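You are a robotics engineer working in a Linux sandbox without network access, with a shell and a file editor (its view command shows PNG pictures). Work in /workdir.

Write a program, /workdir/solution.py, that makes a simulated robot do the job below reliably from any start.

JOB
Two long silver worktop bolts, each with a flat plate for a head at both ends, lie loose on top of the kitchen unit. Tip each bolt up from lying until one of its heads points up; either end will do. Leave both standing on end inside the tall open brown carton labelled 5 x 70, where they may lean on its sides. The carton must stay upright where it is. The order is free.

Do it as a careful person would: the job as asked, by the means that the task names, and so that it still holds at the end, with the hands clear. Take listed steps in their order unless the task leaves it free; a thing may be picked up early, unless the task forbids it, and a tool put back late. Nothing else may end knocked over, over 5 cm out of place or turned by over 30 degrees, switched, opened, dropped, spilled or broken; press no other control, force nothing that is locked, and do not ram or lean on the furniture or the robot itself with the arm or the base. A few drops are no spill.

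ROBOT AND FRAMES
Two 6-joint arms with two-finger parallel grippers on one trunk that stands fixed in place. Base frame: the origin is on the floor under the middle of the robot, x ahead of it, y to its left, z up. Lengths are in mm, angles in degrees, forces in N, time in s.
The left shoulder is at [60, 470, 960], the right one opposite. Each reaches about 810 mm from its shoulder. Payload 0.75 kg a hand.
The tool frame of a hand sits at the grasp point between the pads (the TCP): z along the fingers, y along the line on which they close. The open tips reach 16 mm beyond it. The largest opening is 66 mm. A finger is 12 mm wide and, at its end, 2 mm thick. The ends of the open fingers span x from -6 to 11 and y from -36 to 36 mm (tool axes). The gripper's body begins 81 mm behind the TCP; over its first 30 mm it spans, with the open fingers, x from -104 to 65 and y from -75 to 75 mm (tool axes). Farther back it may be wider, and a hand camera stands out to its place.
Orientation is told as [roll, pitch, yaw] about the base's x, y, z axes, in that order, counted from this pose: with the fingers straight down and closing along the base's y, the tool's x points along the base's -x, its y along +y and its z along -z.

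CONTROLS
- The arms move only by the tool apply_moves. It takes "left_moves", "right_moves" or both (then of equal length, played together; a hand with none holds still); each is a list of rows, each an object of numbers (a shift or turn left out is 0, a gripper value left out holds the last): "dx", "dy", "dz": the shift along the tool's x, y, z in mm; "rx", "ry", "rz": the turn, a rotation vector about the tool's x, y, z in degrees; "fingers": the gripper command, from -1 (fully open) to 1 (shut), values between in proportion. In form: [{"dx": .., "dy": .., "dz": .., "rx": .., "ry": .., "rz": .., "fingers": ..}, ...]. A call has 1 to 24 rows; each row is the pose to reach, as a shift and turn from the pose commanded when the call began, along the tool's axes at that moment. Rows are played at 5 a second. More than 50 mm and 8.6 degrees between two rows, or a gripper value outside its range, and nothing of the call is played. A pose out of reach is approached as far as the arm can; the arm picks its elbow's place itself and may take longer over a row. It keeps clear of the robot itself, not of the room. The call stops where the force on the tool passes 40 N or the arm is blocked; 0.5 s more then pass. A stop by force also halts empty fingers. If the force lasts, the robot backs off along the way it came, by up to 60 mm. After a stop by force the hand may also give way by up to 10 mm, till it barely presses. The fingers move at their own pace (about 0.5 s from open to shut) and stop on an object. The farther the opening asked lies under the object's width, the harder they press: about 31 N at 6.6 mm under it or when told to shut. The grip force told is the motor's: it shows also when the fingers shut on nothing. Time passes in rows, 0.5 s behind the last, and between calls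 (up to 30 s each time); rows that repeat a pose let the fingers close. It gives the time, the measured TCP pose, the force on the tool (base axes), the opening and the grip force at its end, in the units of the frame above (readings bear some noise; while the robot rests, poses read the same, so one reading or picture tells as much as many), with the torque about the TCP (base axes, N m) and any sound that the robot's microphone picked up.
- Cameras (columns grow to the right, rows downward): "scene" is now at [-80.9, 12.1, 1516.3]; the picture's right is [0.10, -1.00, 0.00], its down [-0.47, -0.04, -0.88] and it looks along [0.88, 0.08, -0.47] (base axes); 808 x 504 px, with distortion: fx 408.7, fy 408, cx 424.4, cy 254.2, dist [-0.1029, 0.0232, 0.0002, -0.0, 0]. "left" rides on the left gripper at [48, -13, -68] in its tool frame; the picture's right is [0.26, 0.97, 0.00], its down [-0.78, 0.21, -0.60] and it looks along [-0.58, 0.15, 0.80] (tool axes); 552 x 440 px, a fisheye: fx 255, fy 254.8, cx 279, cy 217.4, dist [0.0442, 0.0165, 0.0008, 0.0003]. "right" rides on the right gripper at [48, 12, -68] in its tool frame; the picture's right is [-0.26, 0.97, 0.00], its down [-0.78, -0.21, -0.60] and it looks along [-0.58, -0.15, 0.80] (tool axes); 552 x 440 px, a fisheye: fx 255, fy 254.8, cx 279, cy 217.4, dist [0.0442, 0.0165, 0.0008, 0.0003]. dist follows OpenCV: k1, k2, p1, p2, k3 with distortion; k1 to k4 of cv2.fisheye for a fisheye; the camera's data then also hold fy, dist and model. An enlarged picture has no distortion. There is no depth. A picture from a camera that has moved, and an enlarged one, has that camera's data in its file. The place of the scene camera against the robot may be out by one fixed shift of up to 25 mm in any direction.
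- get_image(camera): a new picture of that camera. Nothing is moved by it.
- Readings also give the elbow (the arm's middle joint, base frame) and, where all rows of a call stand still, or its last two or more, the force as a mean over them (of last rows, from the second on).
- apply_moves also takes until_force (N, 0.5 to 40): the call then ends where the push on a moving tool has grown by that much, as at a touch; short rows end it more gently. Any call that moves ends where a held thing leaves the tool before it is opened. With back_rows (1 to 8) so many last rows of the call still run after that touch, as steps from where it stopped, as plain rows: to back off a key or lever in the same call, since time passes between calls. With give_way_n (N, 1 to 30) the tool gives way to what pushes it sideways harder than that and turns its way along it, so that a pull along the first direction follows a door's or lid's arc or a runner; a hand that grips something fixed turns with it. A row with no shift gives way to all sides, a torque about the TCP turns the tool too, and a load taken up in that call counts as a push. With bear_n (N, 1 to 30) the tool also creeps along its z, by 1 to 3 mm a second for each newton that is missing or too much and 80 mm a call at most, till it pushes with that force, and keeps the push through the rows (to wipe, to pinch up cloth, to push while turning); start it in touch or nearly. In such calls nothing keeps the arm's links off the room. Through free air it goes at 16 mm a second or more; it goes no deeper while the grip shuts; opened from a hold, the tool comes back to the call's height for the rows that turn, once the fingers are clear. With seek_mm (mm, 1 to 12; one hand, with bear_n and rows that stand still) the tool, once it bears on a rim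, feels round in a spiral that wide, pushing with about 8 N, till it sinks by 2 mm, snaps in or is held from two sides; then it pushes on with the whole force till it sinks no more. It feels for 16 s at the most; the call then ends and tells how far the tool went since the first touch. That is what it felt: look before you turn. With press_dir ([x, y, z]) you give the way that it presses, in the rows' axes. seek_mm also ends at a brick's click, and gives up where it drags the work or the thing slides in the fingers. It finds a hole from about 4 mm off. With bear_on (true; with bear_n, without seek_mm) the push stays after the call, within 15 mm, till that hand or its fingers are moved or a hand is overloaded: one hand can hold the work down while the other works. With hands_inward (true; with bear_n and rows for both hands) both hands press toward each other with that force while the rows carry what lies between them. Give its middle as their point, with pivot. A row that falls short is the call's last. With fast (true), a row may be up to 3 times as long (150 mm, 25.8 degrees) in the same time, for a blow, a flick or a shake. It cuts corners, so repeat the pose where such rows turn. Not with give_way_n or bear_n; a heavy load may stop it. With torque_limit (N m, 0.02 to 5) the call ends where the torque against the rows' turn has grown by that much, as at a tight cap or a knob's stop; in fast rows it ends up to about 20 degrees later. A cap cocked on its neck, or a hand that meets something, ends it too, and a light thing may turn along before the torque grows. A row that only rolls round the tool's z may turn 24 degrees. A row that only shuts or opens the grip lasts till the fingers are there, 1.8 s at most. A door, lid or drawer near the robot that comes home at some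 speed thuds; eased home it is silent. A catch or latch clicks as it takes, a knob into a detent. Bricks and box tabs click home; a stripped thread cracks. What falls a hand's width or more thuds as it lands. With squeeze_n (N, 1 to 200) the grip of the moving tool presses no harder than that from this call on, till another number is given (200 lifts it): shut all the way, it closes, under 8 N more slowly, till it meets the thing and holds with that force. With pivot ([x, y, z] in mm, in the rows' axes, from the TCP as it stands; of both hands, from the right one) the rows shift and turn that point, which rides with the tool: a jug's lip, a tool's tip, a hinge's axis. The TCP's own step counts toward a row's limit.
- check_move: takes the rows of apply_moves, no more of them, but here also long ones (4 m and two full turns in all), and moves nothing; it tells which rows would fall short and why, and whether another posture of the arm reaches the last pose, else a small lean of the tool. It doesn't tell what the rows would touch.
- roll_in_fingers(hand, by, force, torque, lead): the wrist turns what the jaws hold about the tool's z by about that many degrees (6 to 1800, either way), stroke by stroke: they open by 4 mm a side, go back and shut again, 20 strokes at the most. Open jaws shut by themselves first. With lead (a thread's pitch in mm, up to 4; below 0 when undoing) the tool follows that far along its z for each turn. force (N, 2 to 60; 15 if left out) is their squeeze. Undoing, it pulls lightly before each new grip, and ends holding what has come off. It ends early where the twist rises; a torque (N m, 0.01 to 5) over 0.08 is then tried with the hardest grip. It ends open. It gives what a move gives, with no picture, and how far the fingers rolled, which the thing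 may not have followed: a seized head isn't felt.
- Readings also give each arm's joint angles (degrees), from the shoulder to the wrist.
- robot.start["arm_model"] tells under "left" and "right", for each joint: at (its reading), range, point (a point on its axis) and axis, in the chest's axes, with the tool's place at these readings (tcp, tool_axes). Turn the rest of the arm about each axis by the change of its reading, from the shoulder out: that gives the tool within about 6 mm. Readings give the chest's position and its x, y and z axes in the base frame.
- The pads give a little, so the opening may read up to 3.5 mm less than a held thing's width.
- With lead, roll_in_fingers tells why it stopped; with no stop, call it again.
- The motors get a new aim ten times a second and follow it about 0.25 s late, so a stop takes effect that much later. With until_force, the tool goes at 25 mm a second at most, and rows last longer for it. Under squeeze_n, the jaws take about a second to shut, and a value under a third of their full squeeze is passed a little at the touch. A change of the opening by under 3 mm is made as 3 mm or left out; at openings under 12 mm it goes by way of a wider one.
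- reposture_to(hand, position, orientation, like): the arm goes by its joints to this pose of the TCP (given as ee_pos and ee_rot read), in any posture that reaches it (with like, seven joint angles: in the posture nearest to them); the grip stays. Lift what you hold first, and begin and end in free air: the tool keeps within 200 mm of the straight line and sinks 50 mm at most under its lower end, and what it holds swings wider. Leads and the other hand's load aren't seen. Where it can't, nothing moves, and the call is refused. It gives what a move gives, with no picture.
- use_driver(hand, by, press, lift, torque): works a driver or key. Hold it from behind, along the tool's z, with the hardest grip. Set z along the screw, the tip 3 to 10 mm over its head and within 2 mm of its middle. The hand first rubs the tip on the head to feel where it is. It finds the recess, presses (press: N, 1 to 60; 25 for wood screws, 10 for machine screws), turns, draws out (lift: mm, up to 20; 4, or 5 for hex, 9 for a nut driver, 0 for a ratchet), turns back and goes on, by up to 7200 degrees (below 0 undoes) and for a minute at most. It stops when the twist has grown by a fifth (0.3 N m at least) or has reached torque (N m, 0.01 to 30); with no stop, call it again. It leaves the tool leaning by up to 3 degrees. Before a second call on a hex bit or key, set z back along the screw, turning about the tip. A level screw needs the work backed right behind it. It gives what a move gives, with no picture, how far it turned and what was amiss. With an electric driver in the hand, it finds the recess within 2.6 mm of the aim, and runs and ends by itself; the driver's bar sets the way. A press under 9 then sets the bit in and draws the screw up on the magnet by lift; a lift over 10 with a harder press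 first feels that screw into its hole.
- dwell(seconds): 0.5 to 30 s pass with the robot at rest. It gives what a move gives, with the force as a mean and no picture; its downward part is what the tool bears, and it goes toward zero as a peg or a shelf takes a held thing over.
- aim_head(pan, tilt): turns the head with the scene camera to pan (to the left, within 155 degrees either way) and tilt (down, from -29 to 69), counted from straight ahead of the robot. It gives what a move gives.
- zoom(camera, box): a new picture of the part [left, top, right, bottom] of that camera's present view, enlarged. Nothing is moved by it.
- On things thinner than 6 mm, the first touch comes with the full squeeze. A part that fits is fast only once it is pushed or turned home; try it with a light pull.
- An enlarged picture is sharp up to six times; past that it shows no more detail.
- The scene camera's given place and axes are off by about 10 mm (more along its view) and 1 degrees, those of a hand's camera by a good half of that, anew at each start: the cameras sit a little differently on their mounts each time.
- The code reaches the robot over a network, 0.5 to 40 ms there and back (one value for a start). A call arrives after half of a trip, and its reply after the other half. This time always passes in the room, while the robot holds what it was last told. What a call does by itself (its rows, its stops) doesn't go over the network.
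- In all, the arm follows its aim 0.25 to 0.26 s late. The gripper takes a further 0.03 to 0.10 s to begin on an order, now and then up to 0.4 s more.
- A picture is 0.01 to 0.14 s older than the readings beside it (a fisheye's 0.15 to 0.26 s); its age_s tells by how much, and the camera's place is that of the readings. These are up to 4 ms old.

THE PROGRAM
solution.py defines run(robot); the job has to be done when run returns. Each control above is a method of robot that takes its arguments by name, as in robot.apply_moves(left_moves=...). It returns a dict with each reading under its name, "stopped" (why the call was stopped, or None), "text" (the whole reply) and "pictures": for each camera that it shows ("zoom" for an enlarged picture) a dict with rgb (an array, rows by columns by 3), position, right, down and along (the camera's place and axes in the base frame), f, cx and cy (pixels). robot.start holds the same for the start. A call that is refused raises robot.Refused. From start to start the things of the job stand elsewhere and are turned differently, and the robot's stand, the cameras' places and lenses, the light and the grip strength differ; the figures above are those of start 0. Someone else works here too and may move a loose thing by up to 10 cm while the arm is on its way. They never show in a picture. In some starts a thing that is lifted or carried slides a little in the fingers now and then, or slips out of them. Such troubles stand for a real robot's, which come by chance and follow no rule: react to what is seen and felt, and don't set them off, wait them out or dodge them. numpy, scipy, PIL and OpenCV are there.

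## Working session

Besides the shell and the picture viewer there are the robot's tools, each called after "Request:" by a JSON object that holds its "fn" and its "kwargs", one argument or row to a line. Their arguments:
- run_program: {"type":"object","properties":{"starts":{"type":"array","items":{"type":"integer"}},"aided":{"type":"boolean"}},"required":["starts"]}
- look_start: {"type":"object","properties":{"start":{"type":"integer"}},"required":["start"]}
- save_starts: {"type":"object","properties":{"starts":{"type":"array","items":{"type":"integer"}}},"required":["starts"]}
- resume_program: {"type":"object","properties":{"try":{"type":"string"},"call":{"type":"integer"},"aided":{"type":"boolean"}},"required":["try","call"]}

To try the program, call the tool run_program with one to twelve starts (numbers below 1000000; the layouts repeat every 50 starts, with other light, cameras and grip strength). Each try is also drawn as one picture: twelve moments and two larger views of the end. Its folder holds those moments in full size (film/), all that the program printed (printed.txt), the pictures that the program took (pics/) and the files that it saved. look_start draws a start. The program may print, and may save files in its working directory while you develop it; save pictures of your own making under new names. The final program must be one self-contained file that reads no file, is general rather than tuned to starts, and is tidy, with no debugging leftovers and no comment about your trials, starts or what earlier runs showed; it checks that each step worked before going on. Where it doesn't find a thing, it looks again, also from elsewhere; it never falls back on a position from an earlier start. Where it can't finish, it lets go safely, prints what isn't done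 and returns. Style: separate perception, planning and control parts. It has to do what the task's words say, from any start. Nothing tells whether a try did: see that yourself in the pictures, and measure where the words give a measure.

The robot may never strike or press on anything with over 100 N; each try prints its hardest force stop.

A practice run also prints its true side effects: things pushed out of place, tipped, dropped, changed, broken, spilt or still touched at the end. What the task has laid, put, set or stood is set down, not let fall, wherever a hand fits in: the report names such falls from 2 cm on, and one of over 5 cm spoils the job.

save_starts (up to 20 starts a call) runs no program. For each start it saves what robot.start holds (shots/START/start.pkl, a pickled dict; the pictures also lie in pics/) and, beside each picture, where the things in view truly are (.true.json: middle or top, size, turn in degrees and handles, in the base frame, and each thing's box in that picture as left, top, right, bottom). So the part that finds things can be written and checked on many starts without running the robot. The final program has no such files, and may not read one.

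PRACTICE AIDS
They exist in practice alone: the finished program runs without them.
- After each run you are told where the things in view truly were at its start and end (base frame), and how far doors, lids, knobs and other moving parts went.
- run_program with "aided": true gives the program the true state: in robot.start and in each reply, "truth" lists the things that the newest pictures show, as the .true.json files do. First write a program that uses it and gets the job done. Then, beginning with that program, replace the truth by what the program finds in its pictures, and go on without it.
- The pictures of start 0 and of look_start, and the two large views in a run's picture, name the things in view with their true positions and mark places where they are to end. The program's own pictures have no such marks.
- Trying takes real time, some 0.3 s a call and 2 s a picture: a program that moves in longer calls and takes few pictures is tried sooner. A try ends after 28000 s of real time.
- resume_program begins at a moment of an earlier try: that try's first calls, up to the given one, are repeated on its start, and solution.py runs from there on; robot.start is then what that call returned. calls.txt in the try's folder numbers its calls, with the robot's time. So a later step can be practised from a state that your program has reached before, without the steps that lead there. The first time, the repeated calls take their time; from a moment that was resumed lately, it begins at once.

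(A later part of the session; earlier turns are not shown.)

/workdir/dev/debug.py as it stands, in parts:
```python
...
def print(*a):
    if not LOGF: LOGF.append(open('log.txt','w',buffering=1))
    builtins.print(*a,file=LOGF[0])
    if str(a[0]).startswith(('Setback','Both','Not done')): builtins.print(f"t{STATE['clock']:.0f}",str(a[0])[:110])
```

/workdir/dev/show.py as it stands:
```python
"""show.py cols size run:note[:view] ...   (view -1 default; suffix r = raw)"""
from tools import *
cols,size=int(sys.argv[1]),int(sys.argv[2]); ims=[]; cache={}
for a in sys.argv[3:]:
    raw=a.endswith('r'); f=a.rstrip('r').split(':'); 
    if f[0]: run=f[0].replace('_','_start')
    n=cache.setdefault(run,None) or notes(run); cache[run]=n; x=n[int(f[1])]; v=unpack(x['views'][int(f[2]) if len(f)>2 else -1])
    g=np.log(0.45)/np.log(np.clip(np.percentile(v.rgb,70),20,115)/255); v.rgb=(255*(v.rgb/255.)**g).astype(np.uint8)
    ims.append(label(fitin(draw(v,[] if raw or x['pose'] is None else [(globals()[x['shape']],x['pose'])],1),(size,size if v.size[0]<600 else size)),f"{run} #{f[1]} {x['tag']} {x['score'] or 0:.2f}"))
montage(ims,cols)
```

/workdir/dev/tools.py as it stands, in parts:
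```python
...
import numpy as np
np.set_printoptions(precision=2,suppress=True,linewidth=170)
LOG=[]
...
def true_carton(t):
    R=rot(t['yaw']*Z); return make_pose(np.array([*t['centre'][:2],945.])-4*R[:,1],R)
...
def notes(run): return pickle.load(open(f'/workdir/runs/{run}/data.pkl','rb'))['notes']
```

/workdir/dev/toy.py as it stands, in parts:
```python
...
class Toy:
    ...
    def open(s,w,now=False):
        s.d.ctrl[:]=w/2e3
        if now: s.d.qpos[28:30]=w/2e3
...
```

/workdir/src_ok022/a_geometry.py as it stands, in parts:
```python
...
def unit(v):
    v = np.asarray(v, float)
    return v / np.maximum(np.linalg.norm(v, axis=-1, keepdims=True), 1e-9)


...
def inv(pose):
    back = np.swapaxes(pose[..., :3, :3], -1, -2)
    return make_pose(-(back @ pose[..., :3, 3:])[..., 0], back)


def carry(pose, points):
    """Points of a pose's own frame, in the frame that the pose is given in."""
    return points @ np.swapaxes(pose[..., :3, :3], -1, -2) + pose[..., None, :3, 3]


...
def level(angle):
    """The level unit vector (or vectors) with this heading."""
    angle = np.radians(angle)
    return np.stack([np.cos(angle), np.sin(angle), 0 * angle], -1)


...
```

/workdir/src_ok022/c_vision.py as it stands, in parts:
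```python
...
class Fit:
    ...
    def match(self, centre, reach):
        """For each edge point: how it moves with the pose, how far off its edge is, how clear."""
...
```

```bash
cd /workdir/dev; grep -A6 '^#12 ' ../runs/023_start106/log.txt | cut -c1-100; cat > t44.py <<'EOF'
"""true bolt at release vs plan (carton frame)"""
from tools import *
import os,re
def vec(s): return np.array(s.split(),float)
rows=[]
for d in sorted(sum((glob.glob(f'/workdir/runs/{r}_start*') for r in sys.argv[1:]),[])):
    run=os.path.basename(d); N=notes(run); L=open(d+'/log.txt').read().splitlines()
    for i,l in enumerate(L):
        m=re.match(r'placing.*side ([\d.]+) foot \[\[(.*)\]\] up \[(.*)\]',l)
        if not m: continue
        side=float(m[1]); foot,up=vec(m[2]),unit(vec(m[3])); k=None; ok=False; fm=None; ns=[]; vt=None
        for j in range(i+1,len(L)):
            if L[j].startswith(('Setback','placing')): break
            if L[j].startswith('lookout'): ok=True; break
            if 'stereo' in L[j]: k=int(L[j].split()[0][1:]); ns.append(L[j].split()[5])
            if 'foot miss' in L[j]: fm=vec(L[j].split('[')[1].rstrip(']'))
            if 'vs truth' in L[j]: vt=vec(L[j].split('[')[1].split(']')[0])
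        if not ok: continue
        def state(x):
            th=x['truth']; c=[t for t in th if 'box' in t['name']][0]; C=true_carton(c)
            bs=[t for t in th if 'bolt' in t['name'] and t['centre'][2]>990]
            if not bs: return None
            b=min(bs,key=lambda t:np.linalg.norm(carry(inv(C),np.array([t['centre']],float))[0]-foot-75*up))
            ax=level(b['yaw'])*np.cos(np.radians(b['tilt']))+Z*np.sin(np.radians(b['tilt']))
            return C,carry(inv(C),np.array([b['centre']],float))[0],ax@C[:3,:3],b
        s=state(N[k]); e=state(N[k+1])
        if s is None: continue
        C,c,ax,b=s; err=c-foot-75*up
        print(run[:3],run[9:],f'side {side:.0f} plan',foot,(up*135)[:2].round(0),'err',err.round(0),'world',(C[:3,:3]@err).round(0),'fm',fm,'vt',vt,'yaw',b['yaw'],'tilt',b['tilt'],'| after',e and e[1].round(0),e and e[3]['tilt'],ns[-2:])
        rows.append(np.r_[C[:3,:3]@err,fm,err[:2]*np.sign(foot[:2]+up[:2]*135)])
rows=np.array(rows); print(rows.mean(0),rows.std(0)); print('rest',(rows[:,:3]-rows[:,3:6]).mean(0),(rows[:,:3]-rows[:,3:6]).std(0))
EOF
sed -i 's/precision=2/precision=1/' tools.py; python3 t44.py 021 022 023 | sed 's/  */ /g; s/\[ /[/g; s/ \]/]/g'
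```

```text
#12 c47 t58 in hand 0.78 n122 [ 0.   0.2 -0.  -0.1  0.1  0.1]
held [-0.5  0.4 -2.1  0.1 -0.5 -0.2]
#13 c55 t65 register 0.30 n170 
#14 c55 t65 register 0.29 n154 
#15 c55 t65 register 0.83 n164 
#16 c55 t65 stereo 0.73 n175 [-5.2 -2.7  5.9  2.8 -2.7  1.3]
   vs truth: centre [-10.6  -1.6   7.9] tilt 83.2 96
021 11 side 150 plan [16.7 2.5 3.] [7. -11.] err [-1. 4. 2.] world [-2. -3. 2.] fm [0.2 0.6 0.3] vt [1.1 4.2 -0.7] yaw -94.0 tilt 91 | after [24. -5. 76.] 94 ['n89', 'n3']
021 11 side 130 plan [-9.2 -1.4 4.5] [-2. -7.] err [2. 2. 2.] world [-3. 0. 2.] fm [0.1 0.5 0.4] vt [0.1 0.8 0.4] yaw 31.0 tilt 90 | after [-20. -2. 76.] 80 ['n294', 'n44']
021 29 side 280 plan [-17.3 2.3 4.5] [-7. -11.] err [-2. -5. -3.] world [5. -2. -3.] fm [0.6 -0.4 1.] vt [-0.6 0.4 0.6] yaw -14.0 tilt 91 | after [-26. -8. 76.] 92 ['n212', 'n0']
021 29 side 100 plan [21.3 -2.5 1.5] [4. -6.] err [1. -4. -0.] world [4. 1. -0.] fm [1.3 0.3 0.9] vt [-0.8 -0.2 -0.2] yaw -76.0 tilt 92 | after [21. -11. 76.] 90 ['n135', 'n27']
021 53 side 90 plan [-10.1 -0.7 3.] [-7. -11.] err [3. 2. 0.] world [-3. -1. 0.] fm [-2.4 -0.5 0.8] vt [0.7 -0.5 0.5] yaw -152.0 tilt 93 | after [-15. -8. 76.] 95 ['n336', 'n150']
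021 54 side 250 plan [-11.3 2.9 3.] [-7. -11.] err [3. 1. -2.] world [2. -2. -2.] fm [1.1 -2.7 -0.5] vt [-0.1 -0.3 0.5] yaw -15.0 tilt 91 | after [-16. -5. 76.] 90 ['n226', 'n61']
021 54 side 120 plan [19.4 -1.7 1.5] [4. -6.] err [-2. 2. 1.] world [1. 3. 1.] fm [-0.6 1.5 1.3] vt [-0.7 -0.5 0.2] yaw -123.0 tilt 89 | after [23. -8. 76.] 86 ['n274', 'n35']
021 55 side 210 plan [-14. 3.3 3.] [-7. -11.] err [2. 5. -2.] world [3. -4. -2.] fm [1.8 -1.5 -1.5] vt [0.5 -0.1 -0.3] yaw -69.0 tilt 89 | after [-20. -2. 76.] 89 ['n178', 'n49']
021 55 side 110 plan [13. -3.4 3.] [4. -6.] err [1. -1. -2.] world [-1. -0. -2.] fm [-1.6 0.2 -1.2] vt [-0.5 0.4 0.7] yaw -2.0 tilt 92 | after [18. -9. 76.] 92 ['n296', 'n62']
021 56 side 100 plan [-15.1 3.1 3.] [-7. -11.] err [1. -3. 0.] world [3. 3. 0.] fm [0.9 0.8 -0.3] vt [0.1 -0.7 0.] yaw 165.0 tilt 88 | after [-21. -8. 76.] 86 ['n174', 'n0']
021 56 side 100 plan [9.2 -1.4 1.5] [2. -7.] err [1. -1. -0.] world [0. 1. -0.] fm [1.3 -0.4 0.6] vt [0.5 -0.4 0.5] yaw 49.0 tilt 92 | after [20. -8. 76.] 99 ['n212', 'n35']
022 29 side 280 plan [-18.7 1.6 4.5] [-7. -11.] err [-3. -5. -2.] world [5. -2. -2.] fm [0.8 -0.2 1.2] vt [0.1 0.8 -0.] yaw -18.0 tilt 92 | after [-26. -10. 77.] 92 ['n229', 'n0']
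022 29 side 100 plan [21.4 -2.5 1.5] [4. -6.] err [-0. -2. -0.] world [2. 0. -0.] fm [0.3 0.1 1.5] vt [-0.5 0.6 1.1] yaw -120.0 tilt 92 | after [24. -9. 77.] 92 ['n164', 'n34']
022 53 side 80 plan [-10.7 -2.9 3.] [-7. -11.] err [1. 3. 3.] world [-2. -3. 3.] fm [-1.1 -2.9 2.3] vt [1.3 0.4 -1.1] yaw -139.0 tilt 95 | after [-17. -11. 76.] 99 ['n375', 'n176']
022 53 side 150 plan [19.8 -1.8 1.5] [4. -6.] err [-3. -0. 3.] world [2. -1. 3.] fm [2.9 -0.9 1.4] vt [1. -0.1 -1.2] yaw 116.0 tilt 93 | after [24. -8. 76.] 97 ['n103', 'n100']
022 60 side 240 plan [17.9 2. 1.5] [7. -11.] err [0. -4. -0.] world [3. -3. -0.] fm [2.9 -2.1 0.3] vt [0.1 -0.4 0.9] yaw -10.0 tilt 87 | after [25. -9. 76.] 85 ['n233', 'n10']
022 60 side 260 plan [-14.7 -1.2 4.5] [-4. -6.] err [-0. -2. 2.] world [1. -2. 2.] fm [3.3 -1.1 1.9] vt [0.2 -0.3 -0.2] yaw -89.0 tilt 94 | after [-20. -9. 76.] 96 ['n256', 'n125']
022 62 side 250 plan [-12.4 3.3 1.5] [-7. -11.] err [2. -2. -0.] world [3. -0. -0.] fm [3.3 0.6 0.6] vt [0.2 0.5 0.8] yaw -98.0 tilt 95 | after [-18. -7. 76.] 98 ['n302', 'n104']
022 62 side 230 plan [18.5 -1.4 1.5] [4. -6.] err [2. -2. 1.] world [3. -0. 1.] fm [2.7 -1.7 0.7] vt [0. -0.8 -0.] yaw 160.0 tilt 89 | after [25. -8. 77.] 88 ['n251', 'n8']
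022 63 side 250 plan [10.2 1.5 3.] [7. -11.] err [4. 0. -1.] world [2. -3. -1.] fm [2.7 -2.4 -0.3] vt [0.1 1. 0.4] yaw 56.0 tilt 95 | after [19. -7. 77.] 96 ['n246', 'n80']
022 63 side 120 plan [-25.3 -8.8 1.5] [0. -0.] err [-1. -1. 0.] world [-1. 0. 0.] fm [1. 2.6 -0.8] vt [-1. 0.4 0.2] yaw 14.0 tilt 90 | after [-26. -9. 77.] 90 ['n233', 'n53']
022 64 side 290 plan [-18. 2. 3.] [-7. -11.] err [-2. 0. 4.] world [1. -2. 4.] fm [-0.4 -0.7 0.7] vt [-0.3 -0.6 -0.6] yaw 171.0 tilt 92 | after [-25. -7. 77.] 94 ['n182', 'n0']
022 64 side 110 plan [20.4 -2.1 1.5] [4. -6.] err [-2. -5. 1.] world [5. 0. 1.] fm [1.2 -1.3 2.] vt [-4.1 -1.4 1.4] yaw 61.0 tilt 91 | after [20. -10. 77.] 91 ['n159', 'n64']
022 65 side 250 plan [10.3 1.8 3.] [7. -11.] err [4. 2. 1.] world [4. -2. 1.] fm [4.4 -2. 2.6] vt [-0.1 0.3 1.2] yaw 66.0 tilt 95 | after [19. -4. 76.] 98 ['n304', 'n98']
022 65 side 140 plan [-16.1 -1. 3.] [-4. -6.] err [0. 3. -1.] world [3. 1. -1.] fm [1.2 1.9 -0.9] vt [-1.2 0.5 -0.] yaw -177.0 tilt 93 | after [-19. -6. 77.] 95 ['n181', 'n71']
022 66 side 110 plan [-14.3 3.2 6.] [-7. -11.] err [0. 4. 3.] world [4. -0. 3.] fm [3.7 -0.4 2.5] vt [-0.5 0.2 -0.8] yaw 146.0 tilt 96 | after [-21. -3. 76.] 98 ['n235', 'n134']
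022 66 side 250 plan [17.7 -1.2 3.] [4. -6.] err [2. -2. 2.] world [-2. -2. 2.] fm [1.1 -3.4 1.5] vt [3.1 -1.3 -0.6] yaw 34.0 tilt 93 | after [24. -7. 76.] 94 ['n251', 'n79']
022 67 side 190 plan [17.4 2.2 4.5] [7. -11.] err [1. -2. -3.] world [-1. 2. -3.] fm [1.1 0.2 -1.8] vt [-0.8 -0.2 1.4] yaw -49.0 tilt 93 | after [24. -8. 76.] 95 ['n258', 'n45']
022 67 side 120 plan [-14. -1.6 1.5] [-4. -6.] err [2. 2. 3.] world [-2. -2. 3.] fm [-0.7 -2.1 1.3] vt [1. -0.3 -1.3] yaw 63.0 tilt 91 | after [-18. -6. 76.] 91 ['n312', 'n117']
022 69 side 260 plan [10. 0.4 3.] [7. -11.] err [3. 0. 0.] world [2. -2. 0.] fm [3. -1.8 0.4] vt [0.6 -0.5 0.1] yaw -100.0 tilt 96 | after [18. -8. 76.] 98 ['n275', 'n92']
022 69 side 150 plan [-19.8 -1.8 1.5] [-4. -6.] err [-2. 3. -0.] world [0. 4. -0.] fm [1. 0.1 1.7] vt [1.3 -0.1 0.9] yaw -159.0 tilt 92 | after [-26. -7. 76.] 94 ['n59', 'n13']
022 70 side 240 plan [-14.3 3.2 1.5] [-7. -11.] err [1. 2. -0.] world [2. -1. -0.] fm [2.9 -1.3 0.4] vt [0.6 0.2 0.5] yaw -44.0 tilt 89 | after [-20. -4. 76.] 89 ['n236', 'n81']
022 70 side 90 plan [18.2 -1.3 1.5] [4. -6.] err [-3. 3. -0.] world [3. 2. -0.] fm [1.2 1.4 -4.] vt [1.4 -0.5 -0.7] yaw 9.0 tilt 90 | after [21. -4. 76.] 88 ['n250', 'n22']
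022 71 side 210 plan [18. 2. 4.5] [7. -11.] err [-1. 2. 1.] world [1. -1. 1.] fm [0.2 -1.5 0.6] vt [-0.8 0.1 -0.3] yaw -32.0 tilt 94 | after [24. -4. 76.] 96 ['n242', 'n71']
022 71 side 110 plan [-14.3 -8.8 1.5] [-4. -6.] err [-7. -2. 5.] world [5. 5. 5.] fm [0.3 0.5 0.4] vt [-1. -1. -0.9] yaw -79.0 tilt 93 | after [-20. -15. 76.] 95 ['n376', 'n100']
023 100 side 120 plan [-17.2 2.3 3.] [-7. -11.] err [-0. -2. -2.] world [2. 1. -2.] fm [1.5 -0.4 -0.6] vt [0.2 -0.8 0.] yaw -2.0 tilt 87 | after [-24. -9. 76.] 86 ['n189', 'n0']
023 101 side 210 plan [-10.5 -2.3 3.] [-7. -11.] err [3. 1. 0.] world [2. -3. 0.] fm [1.3 -3. -1.] vt [1. -0.7 -0.1] yaw 161.0 tilt 94 | after [-16. -10. 76.] 97 ['n185', 'n46']
023 101 side 280 plan [21.9 -2.8 3.] [4. -6.] err [0. 2. 0.] world [2. 0. 0.] fm [2.8 -1. 0.7] vt [0.5 -0.9 0.6] yaw 42.0 tilt 92 | after [26. -7. 76.] 92 ['n323', 'n146']
023 102 side 210 plan [-11.5 -4.7 3.] [-7. -11.] err [-1. -1. -1.] world [-1. 0. -1.] fm [2.6 -1.2 1.5] vt [-0.6 -0.5 -0.2] yaw -24.0 tilt 93 | after [-18. -8. 77.] 89 ['n282', 'n54']
023 102 side 280 plan [18.5 -1.4 3.] [4. -6.] err [3. 0. 0.] world [1. -2. 0.] fm [1.9 -1.2 0.7] vt [-0.2 1.3 0.6] yaw 38.0 tilt 91 | after [25. -7. 77.] 94 ['n352', 'n146']
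023 103 side 80 plan [-10.9 -3.4 3.] [-7. -11.] err [3. 2. 2.] world [-4. -1. 2.] fm [-2.5 -0.8 2.4] vt [1. 0.4 0.] yaw -143.0 tilt 94 | after [-16. -12. 76.] 98 ['n342', 'n167']
023 103 side 80 plan [18.1 -13.8 3.] [-0. 0.] err [2. 1. 3.] world [-2. -0. 3.] fm [-0.3 0.4 1.3] vt [1.7 0.5 -1.7] yaw 120.0 tilt 90 | after [21. -16. 77.] 93 ['n314', 'n125']
023 104 side 240 plan [10.2 1.4 3.] [7. -11.] err [2. 1. -2.] world [2. -2. -2.] fm [2.9 -0.5 0.7] vt [1. 1.1 2.3] yaw 58.0 tilt 95 | after [17. -7. 76.] 98 ['n234', 'n91']
023 104 side 110 plan [-21.8 -2.8 4.5] [-4. -6.] err [2. 0. -1.] world [1. -2. -1.] fm [0.9 -1.1 -0.9] vt [-0. 0.9 0.5] yaw 157.0 tilt 93 | after [-26. -9. 76.] 95 ['n251', 'n93']
023 105 side 210 plan [-13.2 3.3 3.] [-7. -11.] err [1. 3. 1.] world [2. -3. 1.] fm [1.5 -2.7 1.4] vt [-0.8 0.7 0.6] yaw -69.0 tilt 90 | after [-19. -4. 76.] 89 ['n195', 'n43']
023 105 side 120 plan [13. -4.6 3.] [4. -6.] err [-3. -1. -2.] world [1. 3. -2.] fm [0.9 3.1 -1.5] vt [0.3 0.9 -0.3] yaw -1.0 tilt 92 | after [16. -10. 76.] 91 ['n150', 'n51']
023 106 side 100 plan [-15.3 3. 1.5] [-7. -11.] err [-2. -12. 4.] world [12. 3. 4.] fm [3. 0. 12.1] vt [-11.9 0.9 8.2] yaw -176.0 tilt 89 | after [562. -76. 171.] 30 ['n46', 'n0']
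023 106 side 110 plan [18.6 1.7 4.5] [7. -11.] err [-2. -13. 1.] world [12. 4. 1.] fm [4.4 -1.5 10.7] vt [-12.2 0.8 8.8] yaw -157.0 tilt 90 | after [563. -75. 169.] 35 ['n44', 'n27']
023 106 side 100 plan [18.6 1.7 1.5] [7. -11.] err [5. -5. -0.] world [2. 7. -0.] fm [0.8 -0.7 4.1] vt [-0.7 -0.6 0.7] yaw -142.0 tilt 90 | after [-4. 4. 70.] 66 ['n124', 'n29']
023 106 side 300 plan [25.4 -8.8 12.] [-12. -1.] err [-5. -1. -11.] world [3. -5. -11.] fm [2.9 0.4 10.5] vt [2.6 -1. -1.7] yaw 131.0 tilt 80 | after [20. -18. 83.] 98 ['n82', 'n27']
023 107 side 270 plan [-18.2 1.9 3.] [-7. -11.] err [-3. -0. 0.] world [0. -3. 0.] fm [-0.6 -2.4 1.1] vt [-0.5 -0.3 0.8] yaw 148.0 tilt 92 | after [-27. -7. 76.] 92 ['n170', 'n0']
023 107 side 90 plan [20.8 -2.3 6.] [4. -6.] err [2. -7. 5.] world [7. 1. 5.] fm [1.6 -0.4 4.5] vt [-2.1 -0.4 1.] yaw 70.0 tilt 92 | after [26. -12. 87.] 91 ['n209', 'n0']
023 108 side 100 plan [16.3 2.7 3.] [7. -11.] err [-0. 0. 0.] world [0. 0. 0.] fm [1.6 1.2 -0.6] vt [-0.1 0. 0.4] yaw -152.0 tilt 88 | after [23. -5. 76.] 85 ['n274', 'n45']
023 108 side 250 plan [-17.8 -1.2 1.5] [-4. -6.] err [0. 3. 2.] world [3. -0. 2.] fm [2. -0.3 0.7] vt [-0.3 0.1 -0.9] yaw 160.0 tilt 90 | after [-23. -6. 76.] 89 ['n277', 'n62']
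023 109 side 240 plan [17.2 2.3 4.5] [7. -11.] err [1. 6. 2.] world [6. -3. 2.] fm [5.7 -3. 2.5] vt [-0.2 -0.1 0.6] yaw -167.0 tilt 95 | after [24. -4. 76.] 96 ['n230', 'n80']
023 109 side 100 plan [-15.4 -1. 1.5] [-4. -6.] err [-2. -0. 1.] world [1. 2. 1.] fm [1. 1.8 0.3] vt [0.3 -0.7 -0.3] yaw 135.0 tilt 93 | after [-22. -8. 76.] 94 ['n325', 'n64']
023 110 side 250 plan [13.2 3.3 6.] [7. -11.] err [1. -3. -2.] world [3. -1. -2.] fm [4. -1.9 -1.] vt [-0.3 0.6 -0.] yaw -14.0 tilt 89 | after [21. -8. 76.] 88 ['n222', 'n26']
023 110 side 260 plan [-14.8 -1.1 4.5] [-4. -6.] err [2. -1. 1.] world [2. 0. 1.] fm [3.3 0.5 1.] vt [0.7 -0.1 0.4] yaw -82.0 tilt 93 | after [-19. -8. 76.] 96 ['n223', 'n80']
023 111 side 130 plan [18.7 1.6 3.] [7. -11.] err [-4. -2. 5.] world [4. -0. 5.] fm [0.7 -0.9 1.] vt [0.6 0.9 -1.5] yaw 94.0 tilt 94 | after [24. -7. 76.] 97 ['n218', 'n78']
023 111 side 130 plan [-18.3 -1.3 6.] [-4. -6.] err [3. 3. -1.] world [-4. -1. -1.] fm [-1.3 -1. -1.6] vt [0.1 0.4 0.] yaw 21.0 tilt 89 | after [-22. -6. 76.] 87 ['n215', 'n18']
[1.8 -0.4 0.4 1.4 -0.6 1.1 0.1 0.4] [3. 2.3 2.4 1.7 1.4 2.7 2.4 3.5]
rest [0.4 0.2 -0.7] [2.4 1.9 3.5]
```

```bash
cd /workdir/dev && python3 show.py 3 500 023_106:13 :14 :15 && grep -c register ../runs/02[123]_start*/log.txt | awk -F: '{s+=$2} END {print s}'; for d in ../runs/018_start* ../runs/02[123]_start*; do echo $(basename $d) $(grep register $d/log.txt | awk '$5<0.6 {printf "%s:%s/%s ", $1,$5,$6}'); done | grep ':' | cut -c1-250
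```

```text
815
018_start54 #73:0.33/n107 #104:0.33/n132
018_start55 #30:0.58/n115
021_start11 #26:0.50/n16 #29:0.06/n15 #30:0.40/n20 #31:0.37/n20
021_start54 #25:0.59/n144 #53:0.58/n170
023_start106 #13:0.30/n170 #14:0.29/n154 #18:0.29/n170 #19:0.29/n154 #22:0.31/n171 #23:0.29/n155 #26:0.24/n172 #27:0.29/n140 #33:0.32/n170 #34:0.27/n154 #38:0.28/n171 #39:0.25/n154 #43:0.31/n171 #44:0.23/n154 #47:0.32/n171 #48:0.28/n155 #51:0.30/n153
023_start111 #40:0.59/n30 #57:0.48/n96
```

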